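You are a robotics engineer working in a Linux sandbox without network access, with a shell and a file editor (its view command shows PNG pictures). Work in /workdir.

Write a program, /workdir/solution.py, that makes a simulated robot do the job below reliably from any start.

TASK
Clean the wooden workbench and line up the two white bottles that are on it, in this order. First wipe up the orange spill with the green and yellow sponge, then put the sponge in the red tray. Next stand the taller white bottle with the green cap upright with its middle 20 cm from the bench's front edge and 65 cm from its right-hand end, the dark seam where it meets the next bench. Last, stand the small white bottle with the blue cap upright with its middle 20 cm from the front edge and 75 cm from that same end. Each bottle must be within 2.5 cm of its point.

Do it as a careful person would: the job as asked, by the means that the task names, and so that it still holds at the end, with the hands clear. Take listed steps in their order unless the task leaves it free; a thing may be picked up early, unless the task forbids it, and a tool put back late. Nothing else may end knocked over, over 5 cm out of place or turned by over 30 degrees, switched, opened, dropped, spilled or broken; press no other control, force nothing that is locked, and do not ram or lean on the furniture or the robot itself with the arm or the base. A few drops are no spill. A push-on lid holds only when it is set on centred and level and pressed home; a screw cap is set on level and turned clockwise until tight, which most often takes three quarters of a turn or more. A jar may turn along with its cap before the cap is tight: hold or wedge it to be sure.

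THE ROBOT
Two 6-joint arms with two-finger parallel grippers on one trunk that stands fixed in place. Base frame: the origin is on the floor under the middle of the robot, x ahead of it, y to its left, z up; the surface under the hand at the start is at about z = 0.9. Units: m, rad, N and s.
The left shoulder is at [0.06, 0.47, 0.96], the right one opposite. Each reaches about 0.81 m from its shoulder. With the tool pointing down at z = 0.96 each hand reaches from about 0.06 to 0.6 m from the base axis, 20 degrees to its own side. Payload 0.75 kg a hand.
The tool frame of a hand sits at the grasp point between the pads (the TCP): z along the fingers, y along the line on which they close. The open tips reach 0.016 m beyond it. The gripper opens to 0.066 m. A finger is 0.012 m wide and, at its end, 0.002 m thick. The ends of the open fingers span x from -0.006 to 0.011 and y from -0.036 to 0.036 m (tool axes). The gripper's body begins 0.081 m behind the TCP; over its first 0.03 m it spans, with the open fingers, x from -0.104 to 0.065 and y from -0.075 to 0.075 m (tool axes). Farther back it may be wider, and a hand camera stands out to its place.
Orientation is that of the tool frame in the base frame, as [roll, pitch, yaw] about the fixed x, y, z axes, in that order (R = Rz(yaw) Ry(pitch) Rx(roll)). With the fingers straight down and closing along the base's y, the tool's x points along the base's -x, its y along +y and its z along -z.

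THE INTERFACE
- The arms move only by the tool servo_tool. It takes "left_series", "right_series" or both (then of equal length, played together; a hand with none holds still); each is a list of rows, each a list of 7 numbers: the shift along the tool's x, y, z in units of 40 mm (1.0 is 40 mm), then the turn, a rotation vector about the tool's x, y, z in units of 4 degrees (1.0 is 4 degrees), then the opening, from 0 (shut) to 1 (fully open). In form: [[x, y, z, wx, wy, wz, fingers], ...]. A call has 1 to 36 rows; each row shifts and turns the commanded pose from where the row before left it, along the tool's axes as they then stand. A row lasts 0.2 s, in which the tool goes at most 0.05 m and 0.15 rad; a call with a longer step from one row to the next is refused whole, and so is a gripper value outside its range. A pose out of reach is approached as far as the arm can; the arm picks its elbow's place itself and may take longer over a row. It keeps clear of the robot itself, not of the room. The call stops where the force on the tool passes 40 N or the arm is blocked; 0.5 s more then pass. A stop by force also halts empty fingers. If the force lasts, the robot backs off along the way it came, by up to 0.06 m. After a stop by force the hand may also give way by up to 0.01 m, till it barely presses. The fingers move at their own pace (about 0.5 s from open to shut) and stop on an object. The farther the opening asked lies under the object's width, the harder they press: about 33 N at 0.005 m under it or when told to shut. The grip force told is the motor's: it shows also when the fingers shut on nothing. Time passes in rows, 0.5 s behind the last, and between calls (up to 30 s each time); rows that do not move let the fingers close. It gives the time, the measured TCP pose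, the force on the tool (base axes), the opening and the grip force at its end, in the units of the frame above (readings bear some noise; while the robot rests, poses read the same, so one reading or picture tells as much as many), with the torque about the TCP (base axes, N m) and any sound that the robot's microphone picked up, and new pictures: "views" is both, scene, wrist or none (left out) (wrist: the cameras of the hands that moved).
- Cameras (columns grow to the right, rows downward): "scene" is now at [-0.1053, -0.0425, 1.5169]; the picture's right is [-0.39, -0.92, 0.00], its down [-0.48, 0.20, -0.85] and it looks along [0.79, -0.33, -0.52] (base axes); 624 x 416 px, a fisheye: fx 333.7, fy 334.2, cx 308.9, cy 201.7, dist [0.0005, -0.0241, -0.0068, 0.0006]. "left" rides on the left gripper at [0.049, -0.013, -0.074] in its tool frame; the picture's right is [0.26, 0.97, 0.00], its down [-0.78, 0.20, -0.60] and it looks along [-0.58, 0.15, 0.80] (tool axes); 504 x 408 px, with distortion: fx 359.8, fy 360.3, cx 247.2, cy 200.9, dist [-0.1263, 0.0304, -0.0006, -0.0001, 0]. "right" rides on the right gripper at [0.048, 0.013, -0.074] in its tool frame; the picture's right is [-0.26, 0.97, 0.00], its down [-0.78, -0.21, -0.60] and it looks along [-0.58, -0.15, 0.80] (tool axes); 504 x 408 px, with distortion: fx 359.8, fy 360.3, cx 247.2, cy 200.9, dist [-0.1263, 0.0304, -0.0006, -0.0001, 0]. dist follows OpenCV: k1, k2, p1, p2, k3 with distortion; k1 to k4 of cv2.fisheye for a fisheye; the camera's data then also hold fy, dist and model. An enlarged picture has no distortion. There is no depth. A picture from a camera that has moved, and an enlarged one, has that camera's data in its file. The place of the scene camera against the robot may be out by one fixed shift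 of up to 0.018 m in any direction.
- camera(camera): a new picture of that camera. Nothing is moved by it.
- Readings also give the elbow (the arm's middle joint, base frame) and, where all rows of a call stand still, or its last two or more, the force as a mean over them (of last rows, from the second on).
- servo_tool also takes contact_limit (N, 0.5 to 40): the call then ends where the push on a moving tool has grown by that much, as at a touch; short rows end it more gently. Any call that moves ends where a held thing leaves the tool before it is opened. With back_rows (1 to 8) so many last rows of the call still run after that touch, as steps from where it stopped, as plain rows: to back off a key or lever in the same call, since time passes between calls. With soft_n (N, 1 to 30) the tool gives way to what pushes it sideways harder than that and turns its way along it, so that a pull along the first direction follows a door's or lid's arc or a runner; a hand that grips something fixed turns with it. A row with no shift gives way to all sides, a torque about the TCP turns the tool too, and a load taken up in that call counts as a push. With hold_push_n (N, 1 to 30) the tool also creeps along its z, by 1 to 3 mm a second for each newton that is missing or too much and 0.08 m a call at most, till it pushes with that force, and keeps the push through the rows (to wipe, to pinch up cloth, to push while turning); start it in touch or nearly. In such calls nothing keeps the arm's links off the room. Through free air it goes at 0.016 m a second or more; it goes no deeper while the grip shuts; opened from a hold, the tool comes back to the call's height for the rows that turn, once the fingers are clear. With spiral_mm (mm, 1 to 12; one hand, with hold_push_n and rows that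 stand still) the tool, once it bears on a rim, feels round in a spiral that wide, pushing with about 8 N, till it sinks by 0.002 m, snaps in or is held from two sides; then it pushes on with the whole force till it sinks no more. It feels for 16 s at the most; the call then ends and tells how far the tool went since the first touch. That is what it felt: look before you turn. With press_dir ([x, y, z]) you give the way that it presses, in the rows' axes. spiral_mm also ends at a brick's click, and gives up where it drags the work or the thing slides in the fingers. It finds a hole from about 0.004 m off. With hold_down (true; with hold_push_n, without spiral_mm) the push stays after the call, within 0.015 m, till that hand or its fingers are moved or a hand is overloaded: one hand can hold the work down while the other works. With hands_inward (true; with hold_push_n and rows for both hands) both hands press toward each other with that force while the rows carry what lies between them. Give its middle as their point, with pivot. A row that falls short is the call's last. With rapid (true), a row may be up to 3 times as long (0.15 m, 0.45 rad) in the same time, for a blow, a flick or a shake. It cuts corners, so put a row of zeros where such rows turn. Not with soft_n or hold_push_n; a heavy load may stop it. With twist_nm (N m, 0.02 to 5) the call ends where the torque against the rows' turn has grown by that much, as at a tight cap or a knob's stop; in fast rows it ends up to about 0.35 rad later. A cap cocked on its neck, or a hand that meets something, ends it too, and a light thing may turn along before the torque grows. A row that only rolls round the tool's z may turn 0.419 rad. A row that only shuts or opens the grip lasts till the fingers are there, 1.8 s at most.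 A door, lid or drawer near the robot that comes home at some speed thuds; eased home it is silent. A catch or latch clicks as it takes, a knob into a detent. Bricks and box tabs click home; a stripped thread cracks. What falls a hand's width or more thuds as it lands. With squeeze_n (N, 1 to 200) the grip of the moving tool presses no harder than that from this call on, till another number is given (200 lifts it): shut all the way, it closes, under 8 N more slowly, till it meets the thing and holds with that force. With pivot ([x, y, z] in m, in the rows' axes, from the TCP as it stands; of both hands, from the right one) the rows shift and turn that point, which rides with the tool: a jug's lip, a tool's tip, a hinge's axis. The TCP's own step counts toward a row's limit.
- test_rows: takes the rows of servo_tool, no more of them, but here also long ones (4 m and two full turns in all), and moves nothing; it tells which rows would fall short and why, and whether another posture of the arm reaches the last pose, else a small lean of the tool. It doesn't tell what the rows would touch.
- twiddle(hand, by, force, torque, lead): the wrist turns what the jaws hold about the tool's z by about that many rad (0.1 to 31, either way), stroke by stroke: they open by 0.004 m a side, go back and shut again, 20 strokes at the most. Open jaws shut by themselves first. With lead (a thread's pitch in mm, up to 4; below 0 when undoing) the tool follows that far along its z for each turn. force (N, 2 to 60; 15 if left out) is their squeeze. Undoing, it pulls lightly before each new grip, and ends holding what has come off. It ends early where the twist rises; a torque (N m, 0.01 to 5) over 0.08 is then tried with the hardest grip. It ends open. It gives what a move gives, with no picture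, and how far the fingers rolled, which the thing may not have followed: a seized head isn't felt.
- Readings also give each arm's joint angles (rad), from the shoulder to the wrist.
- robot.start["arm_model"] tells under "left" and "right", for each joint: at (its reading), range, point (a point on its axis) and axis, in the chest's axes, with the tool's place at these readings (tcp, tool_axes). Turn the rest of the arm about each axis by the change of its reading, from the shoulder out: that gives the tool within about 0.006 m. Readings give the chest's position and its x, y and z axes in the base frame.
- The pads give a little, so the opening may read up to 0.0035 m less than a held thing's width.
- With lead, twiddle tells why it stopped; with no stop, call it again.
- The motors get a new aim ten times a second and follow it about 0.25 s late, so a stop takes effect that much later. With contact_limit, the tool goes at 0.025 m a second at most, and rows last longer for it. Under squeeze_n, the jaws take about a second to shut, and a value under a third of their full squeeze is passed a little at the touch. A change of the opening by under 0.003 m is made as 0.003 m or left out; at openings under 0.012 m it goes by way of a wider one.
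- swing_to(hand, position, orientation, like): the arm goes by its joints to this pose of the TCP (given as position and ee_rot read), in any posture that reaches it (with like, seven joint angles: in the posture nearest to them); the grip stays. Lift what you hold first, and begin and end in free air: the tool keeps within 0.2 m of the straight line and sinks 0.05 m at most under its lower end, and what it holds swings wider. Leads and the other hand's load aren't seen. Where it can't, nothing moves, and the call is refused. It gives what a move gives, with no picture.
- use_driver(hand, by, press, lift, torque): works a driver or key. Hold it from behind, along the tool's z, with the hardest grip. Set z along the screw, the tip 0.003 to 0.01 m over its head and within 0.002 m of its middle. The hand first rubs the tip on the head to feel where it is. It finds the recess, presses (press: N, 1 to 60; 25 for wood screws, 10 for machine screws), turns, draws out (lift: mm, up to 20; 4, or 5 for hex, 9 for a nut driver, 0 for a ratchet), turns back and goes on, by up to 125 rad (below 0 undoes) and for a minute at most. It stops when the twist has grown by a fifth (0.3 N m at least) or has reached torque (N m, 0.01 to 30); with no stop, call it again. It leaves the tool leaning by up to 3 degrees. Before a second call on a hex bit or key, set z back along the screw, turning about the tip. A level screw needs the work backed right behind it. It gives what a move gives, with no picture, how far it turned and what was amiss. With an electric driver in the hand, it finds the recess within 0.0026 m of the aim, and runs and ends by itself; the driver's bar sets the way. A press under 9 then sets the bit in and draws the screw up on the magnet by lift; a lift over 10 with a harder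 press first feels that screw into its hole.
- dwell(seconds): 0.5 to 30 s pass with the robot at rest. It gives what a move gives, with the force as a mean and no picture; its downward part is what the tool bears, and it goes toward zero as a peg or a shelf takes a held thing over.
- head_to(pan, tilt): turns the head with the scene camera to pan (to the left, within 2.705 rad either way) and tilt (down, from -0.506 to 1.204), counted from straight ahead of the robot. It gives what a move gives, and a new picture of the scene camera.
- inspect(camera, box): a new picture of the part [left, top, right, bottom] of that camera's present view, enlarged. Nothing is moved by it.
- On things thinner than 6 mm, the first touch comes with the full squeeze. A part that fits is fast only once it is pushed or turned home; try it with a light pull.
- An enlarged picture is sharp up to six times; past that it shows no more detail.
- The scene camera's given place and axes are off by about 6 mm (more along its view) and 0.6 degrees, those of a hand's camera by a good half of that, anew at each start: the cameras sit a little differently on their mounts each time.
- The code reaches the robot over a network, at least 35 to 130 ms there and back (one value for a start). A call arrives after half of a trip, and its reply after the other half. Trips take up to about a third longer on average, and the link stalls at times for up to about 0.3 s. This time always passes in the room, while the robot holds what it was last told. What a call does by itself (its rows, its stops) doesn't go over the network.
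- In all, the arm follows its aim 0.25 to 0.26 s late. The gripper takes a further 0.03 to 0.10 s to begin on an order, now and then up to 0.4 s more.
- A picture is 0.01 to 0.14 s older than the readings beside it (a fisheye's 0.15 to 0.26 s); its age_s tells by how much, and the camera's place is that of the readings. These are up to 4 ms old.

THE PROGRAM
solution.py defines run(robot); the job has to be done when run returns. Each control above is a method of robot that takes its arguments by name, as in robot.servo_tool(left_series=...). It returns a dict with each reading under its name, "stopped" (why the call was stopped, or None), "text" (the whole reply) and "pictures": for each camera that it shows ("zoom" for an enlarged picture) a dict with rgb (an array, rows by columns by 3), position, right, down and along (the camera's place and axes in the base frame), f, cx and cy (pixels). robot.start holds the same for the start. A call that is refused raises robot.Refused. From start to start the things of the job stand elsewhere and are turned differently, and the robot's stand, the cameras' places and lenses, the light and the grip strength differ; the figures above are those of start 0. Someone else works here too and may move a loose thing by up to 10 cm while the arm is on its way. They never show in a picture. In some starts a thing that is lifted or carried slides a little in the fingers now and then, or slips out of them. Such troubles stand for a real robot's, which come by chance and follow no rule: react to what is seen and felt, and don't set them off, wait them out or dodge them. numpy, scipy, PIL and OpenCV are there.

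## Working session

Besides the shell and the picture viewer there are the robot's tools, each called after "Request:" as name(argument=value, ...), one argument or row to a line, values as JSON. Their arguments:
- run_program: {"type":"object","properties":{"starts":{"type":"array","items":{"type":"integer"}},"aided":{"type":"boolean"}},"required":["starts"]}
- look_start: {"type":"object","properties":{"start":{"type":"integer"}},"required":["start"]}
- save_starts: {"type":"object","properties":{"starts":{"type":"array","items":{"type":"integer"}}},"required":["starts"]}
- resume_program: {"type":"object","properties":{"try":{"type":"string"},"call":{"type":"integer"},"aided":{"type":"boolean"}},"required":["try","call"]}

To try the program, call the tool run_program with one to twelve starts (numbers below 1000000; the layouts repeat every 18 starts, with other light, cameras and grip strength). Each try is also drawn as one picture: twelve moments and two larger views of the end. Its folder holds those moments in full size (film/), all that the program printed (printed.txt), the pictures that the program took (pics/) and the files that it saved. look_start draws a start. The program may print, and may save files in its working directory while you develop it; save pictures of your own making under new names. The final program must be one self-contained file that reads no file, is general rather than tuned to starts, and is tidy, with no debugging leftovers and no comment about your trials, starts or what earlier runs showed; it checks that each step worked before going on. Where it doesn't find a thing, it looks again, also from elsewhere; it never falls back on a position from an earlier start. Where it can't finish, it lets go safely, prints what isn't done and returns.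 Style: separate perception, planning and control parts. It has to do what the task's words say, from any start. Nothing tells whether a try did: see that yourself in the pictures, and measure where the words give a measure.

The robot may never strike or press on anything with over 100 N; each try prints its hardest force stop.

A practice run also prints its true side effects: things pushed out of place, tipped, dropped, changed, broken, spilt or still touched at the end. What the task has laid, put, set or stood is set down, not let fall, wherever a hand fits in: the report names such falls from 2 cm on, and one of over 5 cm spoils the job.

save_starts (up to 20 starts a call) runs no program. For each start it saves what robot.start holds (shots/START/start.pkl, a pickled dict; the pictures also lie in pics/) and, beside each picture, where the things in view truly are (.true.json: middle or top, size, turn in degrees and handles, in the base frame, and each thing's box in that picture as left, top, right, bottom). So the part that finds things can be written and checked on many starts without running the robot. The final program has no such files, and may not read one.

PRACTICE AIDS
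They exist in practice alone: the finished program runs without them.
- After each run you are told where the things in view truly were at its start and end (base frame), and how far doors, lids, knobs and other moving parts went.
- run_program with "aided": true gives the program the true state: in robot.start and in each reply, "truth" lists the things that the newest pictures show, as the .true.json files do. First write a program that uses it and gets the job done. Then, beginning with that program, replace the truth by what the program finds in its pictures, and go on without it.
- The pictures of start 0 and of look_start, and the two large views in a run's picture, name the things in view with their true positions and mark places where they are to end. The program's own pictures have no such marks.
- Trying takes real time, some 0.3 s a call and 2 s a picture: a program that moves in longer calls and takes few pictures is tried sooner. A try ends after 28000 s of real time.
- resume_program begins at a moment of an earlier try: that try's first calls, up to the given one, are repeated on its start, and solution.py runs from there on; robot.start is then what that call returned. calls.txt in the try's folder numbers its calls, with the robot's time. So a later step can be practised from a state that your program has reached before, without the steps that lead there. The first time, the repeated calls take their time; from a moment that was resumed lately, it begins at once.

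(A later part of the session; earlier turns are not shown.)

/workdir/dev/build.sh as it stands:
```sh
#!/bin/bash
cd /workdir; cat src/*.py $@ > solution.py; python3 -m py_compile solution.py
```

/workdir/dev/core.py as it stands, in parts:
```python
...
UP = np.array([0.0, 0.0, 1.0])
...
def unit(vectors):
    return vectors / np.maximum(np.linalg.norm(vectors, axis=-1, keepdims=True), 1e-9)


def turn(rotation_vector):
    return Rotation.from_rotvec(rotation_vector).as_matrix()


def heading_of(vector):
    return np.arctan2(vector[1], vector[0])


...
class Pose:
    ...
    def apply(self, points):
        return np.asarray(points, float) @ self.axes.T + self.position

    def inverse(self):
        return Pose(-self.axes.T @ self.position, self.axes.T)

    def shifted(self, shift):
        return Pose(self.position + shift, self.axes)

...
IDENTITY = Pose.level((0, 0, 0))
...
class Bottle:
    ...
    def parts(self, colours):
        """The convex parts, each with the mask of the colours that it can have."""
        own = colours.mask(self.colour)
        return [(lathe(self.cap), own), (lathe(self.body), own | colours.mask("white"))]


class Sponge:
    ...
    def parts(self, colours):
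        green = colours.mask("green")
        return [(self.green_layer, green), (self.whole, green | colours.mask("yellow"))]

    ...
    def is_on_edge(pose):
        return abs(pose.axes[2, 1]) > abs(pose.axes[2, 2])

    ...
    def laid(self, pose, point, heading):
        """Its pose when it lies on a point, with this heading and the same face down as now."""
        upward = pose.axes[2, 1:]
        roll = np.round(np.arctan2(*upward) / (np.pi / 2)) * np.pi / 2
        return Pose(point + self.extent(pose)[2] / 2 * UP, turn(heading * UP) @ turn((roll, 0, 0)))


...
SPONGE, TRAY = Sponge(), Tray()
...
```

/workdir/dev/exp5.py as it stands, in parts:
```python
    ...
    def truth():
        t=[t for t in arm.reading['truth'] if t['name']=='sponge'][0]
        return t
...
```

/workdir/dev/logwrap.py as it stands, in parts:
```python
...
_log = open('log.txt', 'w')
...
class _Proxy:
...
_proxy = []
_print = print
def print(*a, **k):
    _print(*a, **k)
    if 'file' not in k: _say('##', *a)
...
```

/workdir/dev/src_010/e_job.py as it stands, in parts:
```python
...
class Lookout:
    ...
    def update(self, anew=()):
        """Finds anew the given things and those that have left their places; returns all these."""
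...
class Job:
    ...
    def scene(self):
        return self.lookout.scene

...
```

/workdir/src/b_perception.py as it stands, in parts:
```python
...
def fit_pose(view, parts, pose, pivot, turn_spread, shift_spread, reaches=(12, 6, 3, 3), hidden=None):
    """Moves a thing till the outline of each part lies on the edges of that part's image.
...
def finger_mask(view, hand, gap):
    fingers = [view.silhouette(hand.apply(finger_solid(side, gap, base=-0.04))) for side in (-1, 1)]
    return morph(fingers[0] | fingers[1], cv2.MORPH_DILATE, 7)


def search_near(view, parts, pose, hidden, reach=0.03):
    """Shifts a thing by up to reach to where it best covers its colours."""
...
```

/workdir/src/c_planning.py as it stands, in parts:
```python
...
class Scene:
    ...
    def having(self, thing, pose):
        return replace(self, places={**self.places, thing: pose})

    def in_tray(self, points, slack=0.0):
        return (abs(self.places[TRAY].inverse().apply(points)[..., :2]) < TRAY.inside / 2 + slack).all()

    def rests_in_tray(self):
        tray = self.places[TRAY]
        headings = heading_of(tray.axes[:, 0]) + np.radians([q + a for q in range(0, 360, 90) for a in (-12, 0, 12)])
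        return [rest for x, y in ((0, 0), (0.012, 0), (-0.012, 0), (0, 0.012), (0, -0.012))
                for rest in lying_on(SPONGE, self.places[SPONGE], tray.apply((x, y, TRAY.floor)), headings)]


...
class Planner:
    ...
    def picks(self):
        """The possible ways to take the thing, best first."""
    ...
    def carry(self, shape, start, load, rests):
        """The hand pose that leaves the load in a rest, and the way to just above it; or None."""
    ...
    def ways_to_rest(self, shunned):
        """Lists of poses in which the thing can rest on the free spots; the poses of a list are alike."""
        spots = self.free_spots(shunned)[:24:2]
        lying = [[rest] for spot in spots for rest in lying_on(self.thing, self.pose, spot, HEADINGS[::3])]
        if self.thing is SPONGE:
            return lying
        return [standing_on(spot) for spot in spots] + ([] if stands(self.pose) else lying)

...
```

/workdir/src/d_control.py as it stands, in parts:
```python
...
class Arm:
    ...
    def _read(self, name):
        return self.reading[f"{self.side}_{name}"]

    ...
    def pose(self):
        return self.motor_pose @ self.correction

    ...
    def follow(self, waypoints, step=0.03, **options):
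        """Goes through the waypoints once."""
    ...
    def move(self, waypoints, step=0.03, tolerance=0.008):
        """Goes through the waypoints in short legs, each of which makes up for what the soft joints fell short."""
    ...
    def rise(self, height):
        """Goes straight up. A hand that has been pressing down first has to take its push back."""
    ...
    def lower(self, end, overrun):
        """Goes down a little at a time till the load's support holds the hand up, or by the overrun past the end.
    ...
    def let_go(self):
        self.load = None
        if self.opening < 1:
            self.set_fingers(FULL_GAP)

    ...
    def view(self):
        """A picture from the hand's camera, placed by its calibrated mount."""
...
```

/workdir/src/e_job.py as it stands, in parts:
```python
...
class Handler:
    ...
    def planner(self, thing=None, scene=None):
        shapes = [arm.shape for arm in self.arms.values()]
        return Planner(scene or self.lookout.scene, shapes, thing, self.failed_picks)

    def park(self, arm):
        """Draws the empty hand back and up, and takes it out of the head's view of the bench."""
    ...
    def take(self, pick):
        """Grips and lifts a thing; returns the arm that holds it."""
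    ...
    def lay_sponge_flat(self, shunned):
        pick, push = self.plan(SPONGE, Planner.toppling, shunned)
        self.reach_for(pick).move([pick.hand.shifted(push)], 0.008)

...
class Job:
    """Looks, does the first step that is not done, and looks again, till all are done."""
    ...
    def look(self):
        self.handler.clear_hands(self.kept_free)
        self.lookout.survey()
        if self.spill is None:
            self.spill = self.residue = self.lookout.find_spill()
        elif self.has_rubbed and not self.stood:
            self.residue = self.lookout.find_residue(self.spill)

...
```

Request:
run_program(
  starts=[17,1,10,15],
  aided=true,
)

```text
start 17: the program ran to its end; ended at 312 s after 269 calls; force stops 0; side effects: sponge tipped; picture: runs/024_start17/film.png
truly, at the start (base frame, m): sponge middle [0.363, -0.283, 0.916]; red tray middle [0.504, -0.294, 0.922], turned 101.0 degrees; tyre sealant bottle middle [0.473, 0.062, 0.965], turned 25.0 degrees; tyre bench top top [0.418, -0.03, 0.9], turned -90.0 degrees; thread lock bottle middle [0.287, 0.089, 0.945], turned 155.0 degrees; tube patch middle [0.35, -0.37, 0.901], turned 90.0 degrees; tube patch middle [0.37, -0.41, 0.901], turned 90.0 degrees; tube patch middle [0.35, -0.45, 0.901], turned 90.0 degrees; half-filled inner tube middle [0.45, -0.63, 0.915], turned 130.0 degrees
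truly, at the end (base frame, m): sponge middle [0.341, 0.25, 0.933]; red tray middle [0.504, -0.294, 0.922], turned 101.0 degrees; tyre sealant bottle middle [0.473, 0.062, 0.965], turned 25.0 degrees; tyre bench top top [0.418, -0.03, 0.9], turned -90.0 degrees; thread lock bottle middle [0.287, 0.089, 0.945], turned 155.0 degrees; tube patch middle [0.35, -0.45, 0.901], turned 90.0 degrees; tube patch middle [0.37, -0.41, 0.901], turned 90.0 degrees; tube patch middle [0.35, -0.37, 0.901], turned 90.0 degrees; scooter wheel middle [0.42, 0.57, 0.925], turned -70.0 degrees; half-filled inner tube middle [0.45, -0.63, 0.915], turned 130.0 degrees; rubber mallet middle [0.595, 0.27, 0.929], turned 90.0 degrees; patch press start button middle [0.643, -0.65, 0.93], slid to -0.0 (shut 0.0, open 0.003)
truly, parts that move: patch press start button slides from 0 (shut) to 3 (open) mm: -0 at the start, -0 to -0 on the way, -0 at the end; patch press power switch turns from 0 (shut) to 50 (open) degrees: -0 at the start, -0 to -0 on the way, -0 at the end; compressor power switch turns from 0 (shut) to 50 (open) degrees: -0 at the start, -0 to -0 on the way, -0 at the end; tyre inflator pressure dial turns from 0 (shut) to 120 (open) degrees: -0 at the start, -0 to -0 on the way, -0 at the end; tyre inflator fill button slides from 0 (shut) to 3 (open) mm: -0 at the start, -0 to -0 on the way, -0 at the end; compressor drain valve turns from 0 (shut) to 90 (open) degrees: -0 at the start, -0 to -0 on the way, -0 at the end
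tip 2 B shed 0 0 0 0c0.1 0 mv 4
tip 17 B shed 0 3 15 13c3.0 0c3.8 3 19 17 17 17c0.1 17 mv 10
Setback the hand's camera does not see the sponge where it was
 B shed 17 17 17 17c0.1 17 mv 0
Setback the hand's camera does not see the sponge where it was
Setback the hand's camera does not see the sponge where it was
Setback the hand's camera does not see the sponge where it was
 B shed 17 17 17 17c0.1 17 mv 0
 B shed 17 17 17 17c0.1 17 mv 0

start 1: the program ran to its end; ended at 412 s after 301 calls; force stops 0; side effects: sponge tipped; sponge is still touched; sponge was dropped, not set down; sponge was let fall 22 cm into its place; picture: runs/024_start1/film.png
truly, at the start (base frame, m): sponge middle [0.261, 0.021, 0.916]; red tray middle [0.45, -0.18, 0.922], turned 90.0 degrees; tyre sealant bottle middle [0.428, 0.266, 0.965], turned -68.0 degrees; tyre bench top top [0.368, 0.12, 0.9], turned -90.0 degrees; thread lock bottle middle [0.323, 0.281, 0.945], turned -138.0 degrees; tube patch middle [0.3, -0.22, 0.901], turned 90.0 degrees; tube patch middle [0.32, -0.26, 0.901], turned 90.0 degrees; tube patch middle [0.3, -0.3, 0.901], turned 90.0 degrees; air hose middle [0.637, 0.143, 0.912]; rubber mallet middle [0.545, 0.42, 0.929], turned 90.0 degrees; half-filled inner tube middle [0.4, -0.48, 0.915], turned 130.0 degrees
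truly, at the end (base frame, m): sponge middle [0.107, -0.34, 0.861]; red tray middle [0.453, -0.211, 0.922], turned 90.0 degrees; tyre sealant bottle middle [0.428, 0.266, 0.965], turned -68.0 degrees; tyre bench top top [0.368, 0.12, 0.9], turned -90.0 degrees; thread lock bottle middle [0.323, 0.281, 0.945], turned -138.0 degrees; half-filled inner tube middle [0.4, -0.48, 0.915], turned 130.0 degrees; tube patch middle [0.3, -0.3, 0.901], turned 90.0 degrees; half-filled inner tube middle [0.36, -0.75, 0.915], turned 130.0 degrees; rubber mallet middle [0.545, 0.42, 0.929], turned 90.0 degrees; tube patch middle [0.32, -0.26, 0.901], turned 90.0 degrees; scooter wheel middle [0.37, 0.72, 0.925], turned -70.0 degrees; patch press power switch middle [0.58, -0.555, 0.924], turned to -0.0 degrees (shut 0.0, open 50.0); patch press start button middle [0.593, -0.5, 0.93], slid to -0.0 (shut 0.0, open 0.003); tube patch middle [0.3, -0.22, 0.901], turned 90.0 degrees
truly, parts that move: patch press power switch turns from 0 (shut) to 50 (open) degrees: -0 at the start, -0 to -0 on the way, -0 at the end; patch press start button slides from 0 (shut) to 3 (open) mm: -0 at the start, -0 to -0 on the way, -0 at the end; tyre inflator vent button slides from 0 (shut) to 3 (open) mm: -0 at the start, -0 to -0 on the way, -0 at the end; tyre inflator fill button slides from 0 (shut) to 3 (open) mm: -0 at the start, -0 to -0 on the way, -0 at the end; bead breaker lever turns from 0 (shut) to 70 (open) degrees: -0 at the start, -0 to -0 on the way, -0 at the end; compressor power switch turns from 0 (shut) to 50 (open) degrees: -0 at the start, -0 to -0 on the way, -0 at the end; tyre inflator pressure dial turns from 0 (shut) to 120 (open) degrees: -0 at the start, -0 to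 -0 on the way, -0 at the end
tip 0 B shed 0 4 10 7c0.1 11 mv 9
tip 0 B shed 0 0 0 0c0.1 0 mv 2
tip 8 T shed 5 5 4 4 4c0.0 4 mv 7
tip 4 B shed 0 7 15 14c0.2 14 mv 8
Setback not found: sponge
Setback not found: sponge
Setback not found: sponge
Setback not found: sponge
Setback not found: sponge

start 10: the program ran to its end; ended at 573 s after 436 calls; force stops 0; side effects: none; picture: runs/024_start10/film.png
truly, at the start (base frame, m): sponge middle [0.405, -0.148, 0.916]; red tray middle [0.447, -0.337, 0.922], turned 167.0 degrees; tyre sealant bottle middle [0.441, 0.126, 0.965], turned 99.0 degrees; tyre bench top top [0.368, 0.02, 0.9], turned -90.0 degrees; thread lock bottle middle [0.261, 0.155, 0.945], turned -34.0 degrees; tube patch middle [0.3, -0.32, 0.901], turned 90.0 degrees; tube patch middle [0.32, -0.36, 0.901], turned 90.0 degrees; tube patch middle [0.3, -0.4, 0.901], turned 90.0 degrees; air hose middle [0.637, 0.043, 0.912]; half-filled inner tube middle [0.4, -0.58, 0.915], turned 130.0 degrees; air chuck middle [0.71, -0.085, 0.957], turned -90.0 degrees
truly, at the end (base frame, m): sponge middle [0.46, -0.349, 0.92]; red tray middle [0.441, -0.346, 0.922], turned 168.0 degrees; tyre sealant bottle middle [0.441, 0.126, 0.965], turned 99.0 degrees; tyre bench top top [0.368, 0.02, 0.9], turned -90.0 degrees; thread lock bottle middle [0.261, 0.155, 0.945], turned -34.0 degrees; half-filled inner tube middle [0.4, -0.58, 0.915], turned 130.0 degrees; tube patch middle [0.3, -0.4, 0.901], turned 90.0 degrees; scooter wheel middle [0.37, 0.62, 0.925], turned -70.0 degrees; tube patch middle [0.32, -0.36, 0.901], turned 90.0 degrees; tube patch middle [0.3, -0.32, 0.901], turned 90.0 degrees; rubber mallet middle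 [0.545, 0.32, 0.929], turned 90.0 degrees; patch press start button middle [0.593, -0.6, 0.93], slid to -0.0 (shut 0.0, open 0.003); patch press power switch middle [0.58, -0.655, 0.924], turned to -0.0 degrees (shut 0.0, open 50.0); half-filled inner tube middle [0.36, -0.85, 0.915], turned 130.0 degrees
truly, parts that move: patch press start button slides from 0 (shut) to 3 (open) mm: -0 at the start, -0 to -0 on the way, -0 at the end; patch press power switch turns from 0 (shut) to 50 (open) degrees: -0 at the start, -0 to -0 on the way, -0 at the end; tyre inflator vent button slides from 0 (shut) to 3 (open) mm: -0 at the start, -0 to -0 on the way, -0 at the end; tyre inflator fill button slides from 0 (shut) to 3 (open) mm: -0 at the start, -0 to -0 on the way, -0 at the end; bead breaker lever turns from 0 (shut) to 70 (open) degrees: -0 at the start, -0 to -0 on the way, -0 at the end
tip 4 B shed 0 0 0 0c0.1 0 mv 2
tip 0 B shed 0 3 2 3c0.5 3 mv 2
tip 0 T shed 4 4 4 4c0.2 4 mv 2
tip 7 B shed 0 0 0 0c0.1 0 mv 5
tip 2 B shed 0 0 8 8c0.1 9 mv 9
tip 3 T shed 4 4 4 4c0.0 4 mv 4
tip 7 B shed 0 0 0 0c0.1 0 mv 1
tip 2 B shed 0 0 0 0c0.1 0 mv 16
tip 0 T shed 4 4 4 4c0.0 4 mv 3

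start 15: the program ran to its end; ended at 489 s after 418 calls; force stops 0; side effects: none; picture: runs/024_start15/film.png
truly, at the start (base frame, m): sponge middle [0.313, -0.24, 0.916]; red tray middle [0.457, -0.224, 0.922], turned 85.0 degrees; tyre sealant bottle middle [0.474, 0.118, 0.965], turned -84.0 degrees; tyre bench top top [0.368, 0.02, 0.9], turned -90.0 degrees; thread lock bottle middle [0.39, 0.141, 0.945], turned -27.0 degrees; tube patch middle [0.3, -0.32, 0.901], turned 90.0 degrees; tube patch middle [0.32, -0.36, 0.901], turned 90.0 degrees; tube patch middle [0.3, -0.4, 0.901], turned 90.0 degrees; air hose middle [0.637, 0.043, 0.912]; air chuck middle [0.71, -0.085, 0.957], turned -90.0 degrees
truly, at the end (base frame, m): sponge middle [0.399, 0.349, 0.916]; red tray middle [0.456, -0.225, 0.922], turned 85.0 degrees; tyre sealant bottle middle [0.474, 0.118, 0.965], turned -84.0 degrees; tyre bench top top [0.368, 0.02, 0.9], turned -90.0 degrees; thread lock bottle middle [0.39, 0.141, 0.945], turned -27.0 degrees; half-filled inner tube middle [0.4, -0.58, 0.915], turned 130.0 degrees; tube patch middle [0.3, -0.4, 0.901], turned 90.0 degrees; tube patch middle [0.32, -0.36, 0.901], turned 90.0 degrees; scooter wheel middle [0.37, 0.62, 0.925], turned -70.0 degrees; tube patch middle [0.3, -0.32, 0.901], turned 90.0 degrees; rubber mallet middle [0.545, 0.32, 0.929], turned 90.0 degrees; patch press start button middle [0.593, -0.6, 0.93], slid to -0.0 (shut 0.0, open 0.003); patch press power switch middle [0.58, -0.655, 0.924], turned to -0.0 degrees (shut 0.0, open 50.0); half-filled inner tube middle [0.36, -0.85, 0.915], turned 130.0 degrees
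truly, parts that move: patch press start button slides from 0 (shut) to 3 (open) mm: -0 at the start, -0 to -0 on the way, -0 at the end; patch press power switch turns from 0 (shut) to 50 (open) degrees: -0 at the start, -0 to -0 on the way, -0 at the end; tyre inflator vent button slides from 0 (shut) to 3 (open) mm: -0 at the start, -0 to -0 on the way, -0 at the end; tyre inflator fill button slides from 0 (shut) to 3 (open) mm: -0 at the start, -0 to -0 on the way, -0 at the end; bead breaker lever turns from 0 (shut) to 70 (open) degrees: -0 at the start, -0 to -0 on the way, -0 at the end; compressor power switch turns from 0 (shut) to 50 (open) degrees: -0 at the start, -0 to -0 on the way, -0 at the end; compressor drain valve turns from 0 (shut) to 90 (open) degrees: -0 at the start, -0 to -0 on the way, -0 at the end; tyre inflator pressure dial turns from 0 (shut) to 120 (open) degrees: -0 at the start, -0 to -0 on the way, -0 at the end
tip 3 B shed 0 0 0 0c0.1 0 mv 3
tip 6 B shed 0 0 0 0c0.0 0 mv 2
tip 2 T shed 4 4 4 4c0.0 4 mv 4
tip 4 B shed 0 0 5 6c0.0 6 mv 3
tip 0 B shed 0 2 0 0c0.0 0 mv 4
tip 1 B shed 0 0 5 0c0.1 0 mv 13
tip 0 B shed 0 0 0 0c0.1 0 mv 14
tip 3 B shed 0 0 12 11c3.0 1c3.6 0 0 0 0 0 0c0.1 0 mv 3
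tip 4 B shed 0 0 0 0c0.0 0 mv 2
```

```bash
cd /workdir; grep -n "shed\|let_go\|##" runs/024_start1/log.txt | sed -n 1,60p | cut -c1-200; ls runs/024_start1 runs/024_start1/film
```

```text
51:47 ser servo<shed_sponge r1 t57 p[0.34, -0.041, 0.945] F[-5.2, -12.6, -6.8] g0.066/0.0 | spong [0.34, -0.056, 0.92] 0.939
104:96 ser servo<shed_sponge l1 t114 p[0.294, 0.143, 0.939] F[1.1, 0.6, -7.8] g0.066/0.0 | spong [0.289, 0.142, 0.916] 0.932
160:148 ser servo<shed_sponge r1 t187 p[0.449, -0.178, 0.947] F[-1.6, -0.8, -4.7] g0.066/0.1 | spong [0.459, -0.22, 0.921] 0.94 | red t [0.453, -0.209, 0.922] 0
216:200 ser servo<shed_sponge r1 t250 p[0.296, -0.115, 0.951] F[-4.2, -5.5, -8.4] g0.066/0.0 | spong [0.289, -0.12, 0.923] 0.946
242:## Setback not found: sponge
262:## Setback not found: sponge
282:## Setback not found: sponge
302:## Setback not found: sponge
322:## Setback not found: sponge
runs/024_start1:
calls.txt
film
film.png
log.txt
pics
printed.txt
sights.pkl
solution.py

runs/024_start1/film:
00_0s.png
01_23s.png
02_45s.png
03_68s.png
04_92s.png
05_118s.png
06_146s.png
07_182s.png
08_224s.png
09_279s.png
10_349s.png
11_412s.png
```

View /workdir/runs/024_start1/film.png

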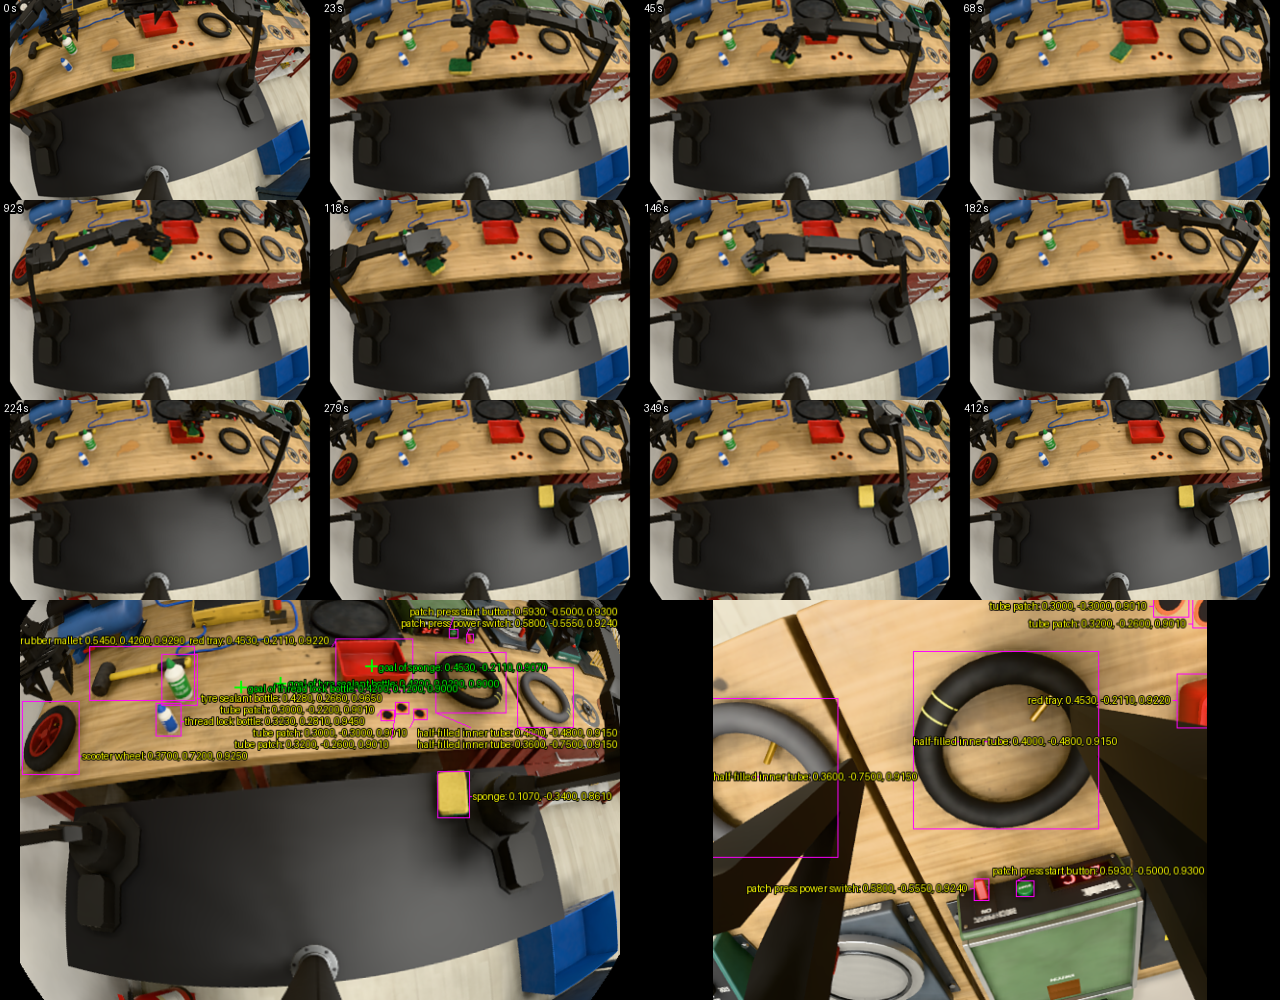

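```bash
cd /workdir; sed -n 140,226p runs/024_start1/log.txt | cut -c1-190 | sed 's/, /,/g'; ls runs/024_start1/pics | tail -30 | head -12
```

```text
129 cam view<sight
    sight sponge tool-axes shift [2.7,-4.0,-0.5] turn [-0.5,3.6,-0.7] in-tool [19.5,-4.0,21.1] corr [6.5,-19.2,2.5] [1.2,4.0,6.3]
130 ser servo<move r4 t164 p[0.273,0.17,0.941] F[1.7,7.3,9.5] g0.066/0.0 | spong [0.285,0.148,0.916] 0.934
131 ser servo<move r3 t165 p[0.273,0.168,0.932] F[-0.2,-0.4,8.1] g0.066/0.0 | spong [0.286,0.147,0.918] 0.94
132 ser servo<set_fingers r2 t167 p[0.274,0.166,0.932] F[0.8,-1.9,9.0] g0.031/12.8 | spong [0.285,0.148,0.918] 0.94
133 ser servo<rise r2 t168 p[0.273,0.165,0.94] F[-1.2,-21.9,-1.0] g0.029/9.5 | spong [0.285,0.146,0.921] 0.947
134 ser servo<rise r2 t169 p[0.271,0.165,0.946] F[-3.0,-20.1,-4.4] g0.029/6.9 | spong [0.285,0.145,0.924] 0.952
135 ser servo<move r4 t171 p[0.296,0.11,0.962] F[6.4,27.0,0.7] g0.029/4.7 | spong [0.307,0.088,0.934] 0.966
136 ser servo<move r5 t172 p[0.338,0.04,1.014] F[7.0,22.5,2.3] g0.029/3.6 | spong [0.348,0.016,0.982] 1.015
137 ser servo<move r4 t174 p[0.371,-0.022,1.038] F[8.1,19.8,4.5] g0.029/3.6 | spong [0.379,-0.046,1.005] 1.038
138 ser servo<move r4 t175 p[0.406,-0.089,1.038] F[10.2,16.8,3.2] g0.029/3.4 | spong [0.412,-0.113,1.006] 1.039
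139 ser servo<move r4 t176 p[0.443,-0.158,1.038] F[11.6,14.3,2.9] g0.029/3.6 | spong [0.447,-0.181,1.005] 1.038
140 ser servo<move r4 t178 p[0.448,-0.176,1.013] F[0.7,2.6,6.9] g0.029/3.5 | spong [0.455,-0.199,0.981] 1.015
141 ser servo<move r1 t179 p[0.449,-0.176,0.992] F[-7.7,-6.8,-2.1] g0.029/3.8 | spong [0.455,-0.2,0.961] 0.993
142 ser servo<lower r6 t180 p[0.454,-0.172,0.958] F[3.0,2.9,9.3] g0.029/3.7 | spong [0.46,-0.199,0.932] 0.964
143 ser servo<lower r3 t182 p[0.451,-0.172,0.952] F[3.3,5.3,10.5] g0.029/3.5 | spong [0.459,-0.199,0.929] 0.96
144 ser servo<lower r3 t183 p[0.449,-0.172,0.948] F[-1.3,1.3,7.5] g0.029/3.4 | spong [0.457,-0.199,0.927] 0.956 | red t [0.45,-0.182,0.922] 0
145 ser servo<lower r3 t184 p[0.451,-0.175,0.943] F[2.7,4.8,12.6] g0.029/3.0 | spong [0.459,-0.204,0.924] 0.95 | red t [0.451,-0.191,0.922] 0
146 ser servo<lower r3 t185 p[0.451,-0.173,0.94] F[-0.4,5.2,12.0] g0.029/2.4 | spong [0.459,-0.203,0.922] 0.947
147 ser servo<set_fingers r2 t187 p[0.451,-0.174,0.939] F[-0.7,1.6,11.9] g0.066/0.2 | spong [0.462,-0.218,0.921] 0.944 | red t [0.455,-0.206,0.922] 0
148 ser servo<shed_sponge r1 t187 p[0.449,-0.178,0.947] F[-1.6,-0.8,-4.7] g0.066/0.1 | spong [0.459,-0.22,0.921] 0.94 | red t [0.453,-0.209,0.922] 0
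149 ser servo<rise r3 t189 p[0.448,-0.18,0.966] F[-0.3,-0.2,-9.5] g0.066/0.0 | spong [0.456,-0.222,0.92] 0.936
150 ser servo<rise r1 t189 p[0.449,-0.18,0.974] F[-0.9,0.1,-9.1] g0.066/0.2
151 ser servo<set_fingers r2 t191 p[0.449,-0.18,0.976] F[2.9,5.1,-4.5] g0.038/0.0
152 ser servo<set_fingers r2 t192 p[0.449,-0.18,0.977] F[-1.6,-1.2,-8.6] g0.066/0.0
153 ser servo<park r6 t194 p[0.406,-0.188,1.043] F[4.5,3.7,-4.7] g0.066/0.0
154 ser servo<park r3 t195 p[0.402,-0.188,1.122] F[0.3,-0.9,-9.3] g0.066/0.0
155 ser servo<park r13 t198 p[0.27,-0.522,1.151] F[-8.5,4.0,-12.3] g0.066/0.0
156 ins zoom<survey
157 ins zoom<survey
158 ins zoom<survey
159 ins zoom<survey
160 ins zoom<survey
    survey {'small': ([0.325,0.281],0),'tall ': ([0.429,0.265],0),'red t': ([0.455,-0.211],0),'spong': ([0.46,-0.224],0)} corner [0.2185,-0.6311]
161 ser servo<move r4 t202 p[0.318,-0.441,1.114] F[1.4,-0.6,7.5] g0.066/0.1
162 ser servo<move r5 t204 p[0.365,-0.356,1.06] F[-12.5,-5.8,-7.2] g0.066/0.0
163 ser servo<move r4 t205 p[0.421,-0.27,1.026] F[-11.8,-9.0,-5.6] g0.066/0.0
164 ser servo<move r3 t206 p[0.443,-0.227,1.005] F[-13.8,-9.8,-5.1] g0.066/0.0
165 ins zoom<notice_moves
166 cam view<sight
    sight sponge tool-axes shift [-6.3,4.7,-1.8] turn [1.2,-4.0,-5.0] in-tool [-4.7,5.2,89.1] corr [0.0,0.0,0.0] [0.0,0.0,0.0]
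167 ser servo<move r3 t208 p[0.453,-0.215,0.984] F[2.8,0.3,6.7] g0.066/0.1
168 ser servo<move r1 t208 p[0.448,-0.218,0.974] F[4.3,3.3,6.5] g0.066/0.1
169 cam view<sight
    sight sponge tool-axes shift [-1.0,2.0,-1.9] turn [0.1,0.2,-0.6] in-tool [0.5,0.4,55.1] corr [0.7,-6.5,1.8] [-1.2,4.0,5.0]
170 ser servo<move r4 t210 p[0.454,-0.207,0.969] F[-12.8,-12.7,-4.3] g0.066/0.1
171 ser servo<move r3 t211 p[0.464,-0.195,0.973] F[-14.4,-15.0,-5.1] g0.066/0.2
172 ser servo<move r4 t213 p[0.466,-0.193,0.96] F[3.7,2.0,5.7] g0.066/0.1
173 ser servo<move r2 t214 p[0.464,-0.195,0.951] F[6.4,5.3,5.7] g0.066/0.1
174 ser servo<straddle r3 t215 p[0.463,-0.203,0.942] F[12.7,15.0,1.9] g0.066/0.1 | spong [0.457,-0.223,0.92] 0.936
175 ser servo<straddle r4 t216 p[0.466,-0.21,0.948] F[15.5,14.7,0.7] g0.066/0.0 | spong [0.459,-0.228,0.92] 0.936
176 ser servo<straddle r3 t218 p[0.466,-0.214,0.951] F[14.8,14.4,0.9] g0.066/0.1
177 ser servo<straddle r4 t219 p[0.467,-0.22,0.948] F[15.0,12.7,-0.3] g0.066/0.1 | spong [0.46,-0.23,0.92] 0.936
178 ser servo<straddle r4 t220 p[0.468,-0.223,0.945] F[15.4,12.6,0.6] g0.066/0.0 | spong [0.461,-0.23,0.92] 0.936
179 cam view<sight
    sight sponge tool-axes shift [-2.2,0.8,-0.2] turn [1.2,0.1,3.5] in-tool [10.8,0.8,23.1] corr [2.2,-8.5,3.7] [-1.3,3.7,5.6]
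180 ser servo<move r4 t222 p[0.461,-0.227,0.932] F[15.4,11.5,2.5] g0.066/0.1 | spong [0.46,-0.235,0.92] 0.936 | red t [0.453,-0.211,0.922] 0
181 ser servo<set_fingers r2 t223 p[0.462,-0.228,0.933] F[10.5,5.9,-0.2] g0.030/11.5 | spong [0.46,-0.235,0.921] 0.937
182 ser servo<rise r2 t224 p[0.458,-0.231,0.944] F[-1.1,-0.2,-9.8] g0.030/10.5 | spong [0.457,-0.238,0.93] 0.948
183 ser servo<rise r1 t225 p[0.459,-0.231,0.952] F[-0.3,-1.4,-10.1] g0.030/10.8 | spong [0.457,-0.237,0.938] 0.956
184 ser servo<move r4 t229 p[0.459,-0.228,1.025] F[-0.7,0.3,-9.1] g0.030/10.7 | spong [0.457,-0.234,1.011] 1.029
185 ser servo<move r4 t230 p[0.446,-0.222,1.049] F[16.1,10.6,5.5] g0.030/10.8 | spong [0.444,-0.228,1.035] 1.053
186 ser servo<move r5 t232 p[0.424,-0.209,1.043] F[16.0,10.5,4.8] g0.030/10.0 | spong [0.422,-0.213,1.031] 1.049
187 ser servo<move r4 t233 p[0.402,-0.198,1.041] F[8.4,4.7,-0.1] g0.030/10.3 | spong [0.4,-0.202,1.031] 1.05
188 ser servo<move r4 t235 p[0.382,-0.188,1.047] F[-8.0,-7.2,-9.2] g0.030/11.0 | spong [0.381,-0.192,1.038] 1.058
189 ser servo<move r4 t236 p[0.368,-0.176,1.048] F[-14.5,-11.2,-9.5] g0.030/10.0 | spong [0.366,-0.18,1.041] 1.062
190 ser servo<move r4 t238 p[0.352,-0.164,1.042] F[-14.2,-12.0,-8.6] g0.030/10.2 | spong [0.35,-0.169,1.036] 1.058
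191 ser servo<move r4 t239 p[0.337,-0.151,1.044] F[-14.4,-13.5,-8.9] g0.030/9.8 | spong [0.335,-0.156,1.039] 1.061
192 ser servo<move r4 t240 p[0.323,-0.138,1.042] F[-13.8,-15.9,-9.4] g0.030/10.7 | spong [0.321,-0.145,1.037] 1.06
193 ser servo<move r4 t242 p[0.309,-0.126,1.042] F[-14.5,-16.9,-9.8] g0.030/10.4 | spong [0.307,-0.133,1.036] 1.059
194 ser servo<move r4 t243 p[0.299,-0.11,1.03] F[3.2,3.8,7.4] g0.030/10.7 | spong [0.297,-0.117,1.024] 1.047
195 ser servo<move r5 t245 p[0.297,-0.113,0.952] F[3.3,5.6,6.1] g0.030/10.2 | spong [0.294,-0.119,0.946] 0.969
196 ser servo<lower r1 t246 p[0.297,-0.112,0.945] F[2.1,3.7,6.6] g0.030/9.6 | spong [0.295,-0.118,0.939] 0.962
197 ser servo<lower r3 t247 p[0.299,-0.111,0.94] F[2.2,3.8,6.6] g0.030/10.0 | spong [0.297,-0.117,0.933] 0.956
198 ser servo<lower r3 t248 p[0.298,-0.113,0.932] F[2.8,5.6,6.3] g0.030/10.3 | spong [0.296,-0.119,0.926] 0.949
199 ser servo<set_fingers r2 t249 p[0.297,-0.113,0.931] F[2.6,5.3,6.5] g0.066/0.1 | spong [0.293,-0.12,0.916] 0.932
200 ser servo<shed_sponge r1 t250 p[0.296,-0.115,0.951] F[-4.2,-5.5,-8.4] g0.066/0.0 | spong [0.289,-0.12,0.923] 0.946
201 ser servo<rise r2 t251 p[0.296,-0.116,0.963] F[-2.2,-2.4,-9.0] g0.066/0.0 | spong [0.286,-0.119,0.931] 0.957
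202 ser servo<set_fingers r2 t252 p[0.296,-0.115,0.964] F[2.7,3.5,-5.5] g0.038/0.2 | spong [0.294,-0.13,0.93] 0.957
203 ser servo<set_fingers r2 t253 p[0.296,-0.115,0.964] F[1.6,1.7,-7.4] g0.066/0.1 | spong [0.285,-0.118,0.93] 0.959
204 ser servo<park r6 t255 p[0.31,-0.104,1.056] F[-17.7,-21.9,-12.2] g0.066/0.1 | spong [0.301,-0.109,1.022] 1.051
205 ser servo<park r3 t256 p[0.312,-0.102,1.089] F[-19.5,-24.3,-19.3] g0.066/0.0 | spong [0.303,-0.109,1.055] 1.084
206 ser servo<park r29 t263 p[0.265,-0.521,1.151] F[-9.1,3.7,-10.6] g0.066/0.1 | spong [0.107,-0.34,0.861] 0.889
207 ins zoom<survey
208 ins zoom<survey
209 ins zoom<survey
210 ins zoom<survey
310_left.json
310_left.png
313_left.json
313_left.png
317_right.json
317_right.png
320_right.json
320_right.png
322_zoom.json
322_zoom.png
323_zoom.json
323_zoom.png
```

```bash
cd /workdir; python3 - <<'EOF'
import pickle
s=pickle.load(open('runs/024_start1/sights.pkl','rb'))
print(len(s), s[0]['truth'])
EOF
nproc; free -g | head -2; for r in 1 10 15 17; do python3 - <<EOF
import os
d='runs/024_start$r'
p=sorted(os.listdir(d+'/pics')); t=[os.path.getmtime(d+'/pics/'+f) for f in p]; print(len(p)//2, max(t)-min(t))
EOF
done; grep -h "sight" runs/024_start1[05]/log.txt | grep -v "^[0-9]" | awk 'NR%3==0' | cut -c1-110 | sed 's/, /,/g'
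```

```text
12 {'name': 'sponge', 'centre': [0.261, 0.021, 0.916], 'corners': [[0.225, -0.019, 0.903], [0.284, -0.028, 0.903], [0.297, 0.061, 0.917], [0.238, 0.07, 0.903]], 'top_z': 0.932}
2
               total        used        free      shared  buff/cache   available
Mem:               3           0           3           0           0           3
97 0.0
87 0.0
87 0.0
79 0.0
    sight sponge tool-axes shift [-0.1,-2.1,-0.2] turn [-1.2,0.1,-3.2] in-tool [13.5,-2.1,23.0] corr [2.
    sight sponge tool-axes shift [0.1,-1.5,-0.7] turn [-2.3,-0.0,-3.2] in-tool [13.6,-1.5,21.9] corr [-1
    sight sponge tool-axes shift [2.2,0.4,-1.5] turn [-0.1,-0.3,-0.3] in-tool [16.2,0.4,20.5] corr [1.6,
    sight sponge tool-axes shift [-0.7,-2.2,-0.1] turn [-0.9,0.2,-4.0] in-tool [11.3,-2.2,22.9] corr [-7
    sight sponge tool-axes shift [0.3,0.6,-0.5] turn [1.1,0.5,3.7] in-tool [13.8,0.6,22.2] corr [2.4,-0
    sight sponge tool-axes shift [1.7,0.8,-0.8] turn [0.2,-0.4,0.8] in-tool [16.6,0.8,22.7] corr [-2.0,
    sight sponge tool-axes shift [0.4,0.1,-0.1] turn [-0.0,-0.2,-3.8] in-tool [-1.5,0.1,24.4] corr [-7.7
    sight sponge tool-axes shift [1.7,0.8,-0.5] turn [0.8,0.2,2.2] in-tool [16.6,0.8,22.4] corr [1.8,-0
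    sight sponge tool-axes shift [1.6,0.1,-1.0] turn [1.0,-0.2,2.2] in-tool [14.9,0.1,21.6] corr [4.7,0
    sight sponge tool-axes shift [1.4,0.7,-1.9] turn [-0.3,0.3,1.2] in-tool [14.4,0.7,20.7] corr [-3.1,
    sight sponge tool-axes shift [0.2,0.4,-1.2] turn [0.1,0.7,2.5] in-tool [14.3,0.4,22.2] corr [-5.3,-
    sight sponge tool-axes shift [0.5,0.5,-1.7] turn [-0.6,0.1,2.7] in-tool [13.9,0.5,21.8] corr [6.5,-
    sight sponge tool-axes shift [-1.2,-0.9,-0.4] turn [-0.7,0.7,-2.4] in-tool [11.8,-0.9,21.7] corr [-5
    sight sponge tool-axes shift [0.0,0.6,-0.5] turn [0.5,0.1,1.6] in-tool [13.7,0.6,22.0] corr [4.3,-2
    sight sponge tool-axes shift [0.1,-0.9,-0.5] turn [-0.6,0.1,-2.4] in-tool [13.0,-0.9,22.3] corr [0.1
    sight sponge tool-axes shift [-1.2,2.1,-0.5] turn [0.6,0.2,2.0] in-tool [13.0,2.1,22.0] corr [-2.3,
    sight sponge tool-axes shift [-1.4,2.2,-0.5] turn [0.6,-0.1,3.9] in-tool [12.8,2.2,22.0] corr [-1.2,
    sight sponge tool-axes shift [0.6,1.6,-0.8] turn [1.0,0.2,2.9] in-tool [13.7,1.6,21.0] corr [2.5,-0
```

```bash
cd /workdir; cat > dev/exp8.py <<'EOF'


import json
def run(robot):
    """Release statistics."""
    px=_Proxy(robot); _proxy.append(px)
    job=Job(px); h=job.handler; lk=h.lookout; rng=np.random.default_rng(int(robot.start['left_position'][1]*1e5)%1000+SEED)
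    out=open('trials.txt','w')
    def tr():
        t=px.truth['sponge']; return np.array(t['centre']), t['top_z']
    def state(base):
        c,top=tr(); return [round((c[2]-base-0.016)*1000), round((top-c[2]-0.016)*1000)]
    lk.notice_moves=lambda: False
    def see(arm,base,search=False):
        rest=arm_rest[0]
        seen,_=None,None
        v=arm.view(); parts=SPONGE.parts(v.colours); hid=finger_mask(v,arm.pose,arm.gap)
        g=search_near(v,parts,rest,hid) if search else rest
        seen,sup=fit_pose(v,parts[:1],g,g.position,0.1,0.01,(24,16,8,4,3),hid)
        return seen,sup
    arm_rest=[None]
    def exit_(arm,kind,seen):
        p=arm.pose
        if 'level' in kind and seen is not None:
            y=seen.axes[:,1]*np.sign(seen.axes[:,1]@p.axes[:,1])
            goal=Pose(p.position,turn(np.cross(p.axes[:,1],y))@p.axes)
            arm.follow([goal],0.01)
            p=arm.pose
        if 'diag' in kind:
            back=-unit(p.axes[:,2]*(1,1,0))
            arm.follow([p.shifted(0.06*UP+0.05*back)],0.045)
        else:
            arm.follow([p.shifted(0.065*UP)],0.04)
    need=True; n=0
    for i in range(CYCLES):
        try:
            if need: job.look(); need=False
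            pl=h.planner(SPONGE); sc=lk.scene
            if SPONGE.is_on_edge(sc.places[SPONGE]):
                need=True; print('toppling'); h.lay_sponge_flat(job.kept_free); continue
            if not pl.picks: _print('no picks'); break
            pick=pl.picks[0] if rng.random()<0.6 else pl.picks[rng.integers(min(4,len(pl.picks)))]
            if pick.shape.side!='right' and any(p.shape.side=='right' for p in pl.picks): pick=[p for p in pl.picks if p.shape.side=='right'][0]
            for a in h.arms.values():
                if a.shape is not pick.shape: h.park(a)
            was_in=sc.in_tray(sc.places[SPONGE].position)
            arm=h.take(pick)
            pl=h.planner(SPONGE); ways=pl.ways_to_rest(job.kept_free); rng.shuffle(ways)
            ways=[w for w in ways if w[0].position[0]>sc.corner.position[0]+0.1 and w[0].position[1]<0.1]
            if not was_in: ways=[sc.rests_in_tray()]+ways
            plan=next(filter(None,(pl.carry(arm.shape,arm.pose,arm.load,r) for r in ways)))
            tray=bool(sc.in_tray(plan[0].position)); base=0.904 if tray else 0.9
            arm.move(plan[1],0.02)
            kind=KINDS[(n//2)%len(KINDS)]; n+=1
            arm_rest[0]=plan[0]@arm.load.hold
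            arm.lower(plan[0].shifted((0.015 if 'air' in kind else 0.005)*UP),overrun=0)
            rec=dict(kind=kind,tray=tray,call=px.n,tilt=round(np.degrees(np.arccos(-arm.pose.axes[2,2]))),held=state(base),grip=arm._read('grip_force'))
            arm.let_go(); rec['open']=state(base); rest=arm.pose
            seen,sup=see(arm,base)
            loc=rest.inverse()@seen
            y=loc.axes[:,1]*np.sign(loc.axes[1,1]); ex=rest.axes.T@np.cross(rest.axes[:,1],UP); up=rest.axes.T@UP
            rec.update(sup=round(sup,2),roll=round(np.degrees(y@up),1),yaw=round(np.degrees(y@ex),1),lat=round(loc.position[1]*1000,1),depth=round((seen.position[2]+0.016-rest.apply((0.003,0,0.016))[2])*1000))
            rec['exits']=[]
            for attempt in range(5):
                c0=tr()[0]; p0=arm.pose
                exit_(arm,kind if attempt==0 else 'level',seen if sup>0.45 else None)
                d=arm.pose.position-p0.position
                s2,sup2=see(arm,base,True)
                rec['exits'].append(dict(st=state(base),mv=round(np.linalg.norm((tr()[0]-c0)[:2])*1000),drift=round(d@p0.axes[:,1]*1000),up=round(d[2]*1000),pic=px.n,seen=[round(sup2,2),round((s2.position[2]-base-0.016)*1000),round(np.degrees(s2.lean))]))
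                st=state(base)
                if st[0]<3 or (abs(st[0]-16.5)<1.1 and abs(st[1]-16.5)<1.1): break
                arm.move([rest],0.006,0.005); rec['exits'][-1]['back']=state(base)
                seen,sup=see(arm,base)
            print(json.dumps(rec),file=out); out.flush()
            arm.astride=False
            if state(base)[0]>=3 or sup2<0.5: need=True; continue
            c=tr()[0]
            lk.scene=lk.scene.having(SPONGE,SPONGE.laid(s2,np.array([c[0],c[1],base]),heading_of(s2.axes[:,0])))
            t=px.truth['red tray']
            if np.linalg.norm(np.array(t['centre'][:2])-lk.scene.places[TRAY].position[:2])>0.008: need=True
            arm.rise(0.03); arm.correction=IDENTITY
        except (Setback,StopIteration) as e:
            print('Setback',i,e); need=True
            if 'not found' in str(e): break
    _log.close(); _pickle.dump(_sights, open('sights.pkl', 'wb'))
SEED,CYCLES=0,32
KINDS=['brisk','level','diag','air']
EOF
cat > dev/tr.py <<'EOF'
import sys,glob,json,collections
S=collections.defaultdict(lambda:[0,0,0])
for a in sys.argv[1:]:
    if a=='-v': continue
    for f in sorted(glob.glob(f'/workdir/runs/{a}*/trials.txt')):
        for l in open(f):
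            r=json.loads(l); e=r['exits'][0]; bad=e['st'][0]>=3
            k=(r['kind'],'T' if r['tray'] else 'B'); S[k][0]+=1; S[k][1]+=bad; S[k][2]+=e['mv']>10
            if bad or '-v' in sys.argv:
                print(f.split('/')[-2][:3],f.split('/')[-2][9:],r['call'],*k,'t',r['tilt'],'h',r['held'],'o',r['open'],'r',r['roll'],'y',r['yaw'],'l',r['lat'],'d',r['depth'],'|',*[f"{e['st']} mv{e['mv']} dr{e['drift']} up{e['up']} s{e['seen']} {e.get('back','')};".replace(', ',',') for e in r['exits']])
for k in sorted(S): print(k,S[k])
EOF
dev/build.sh dev/logwrap.py dev/exp8.py
```

```text
(no output)
```

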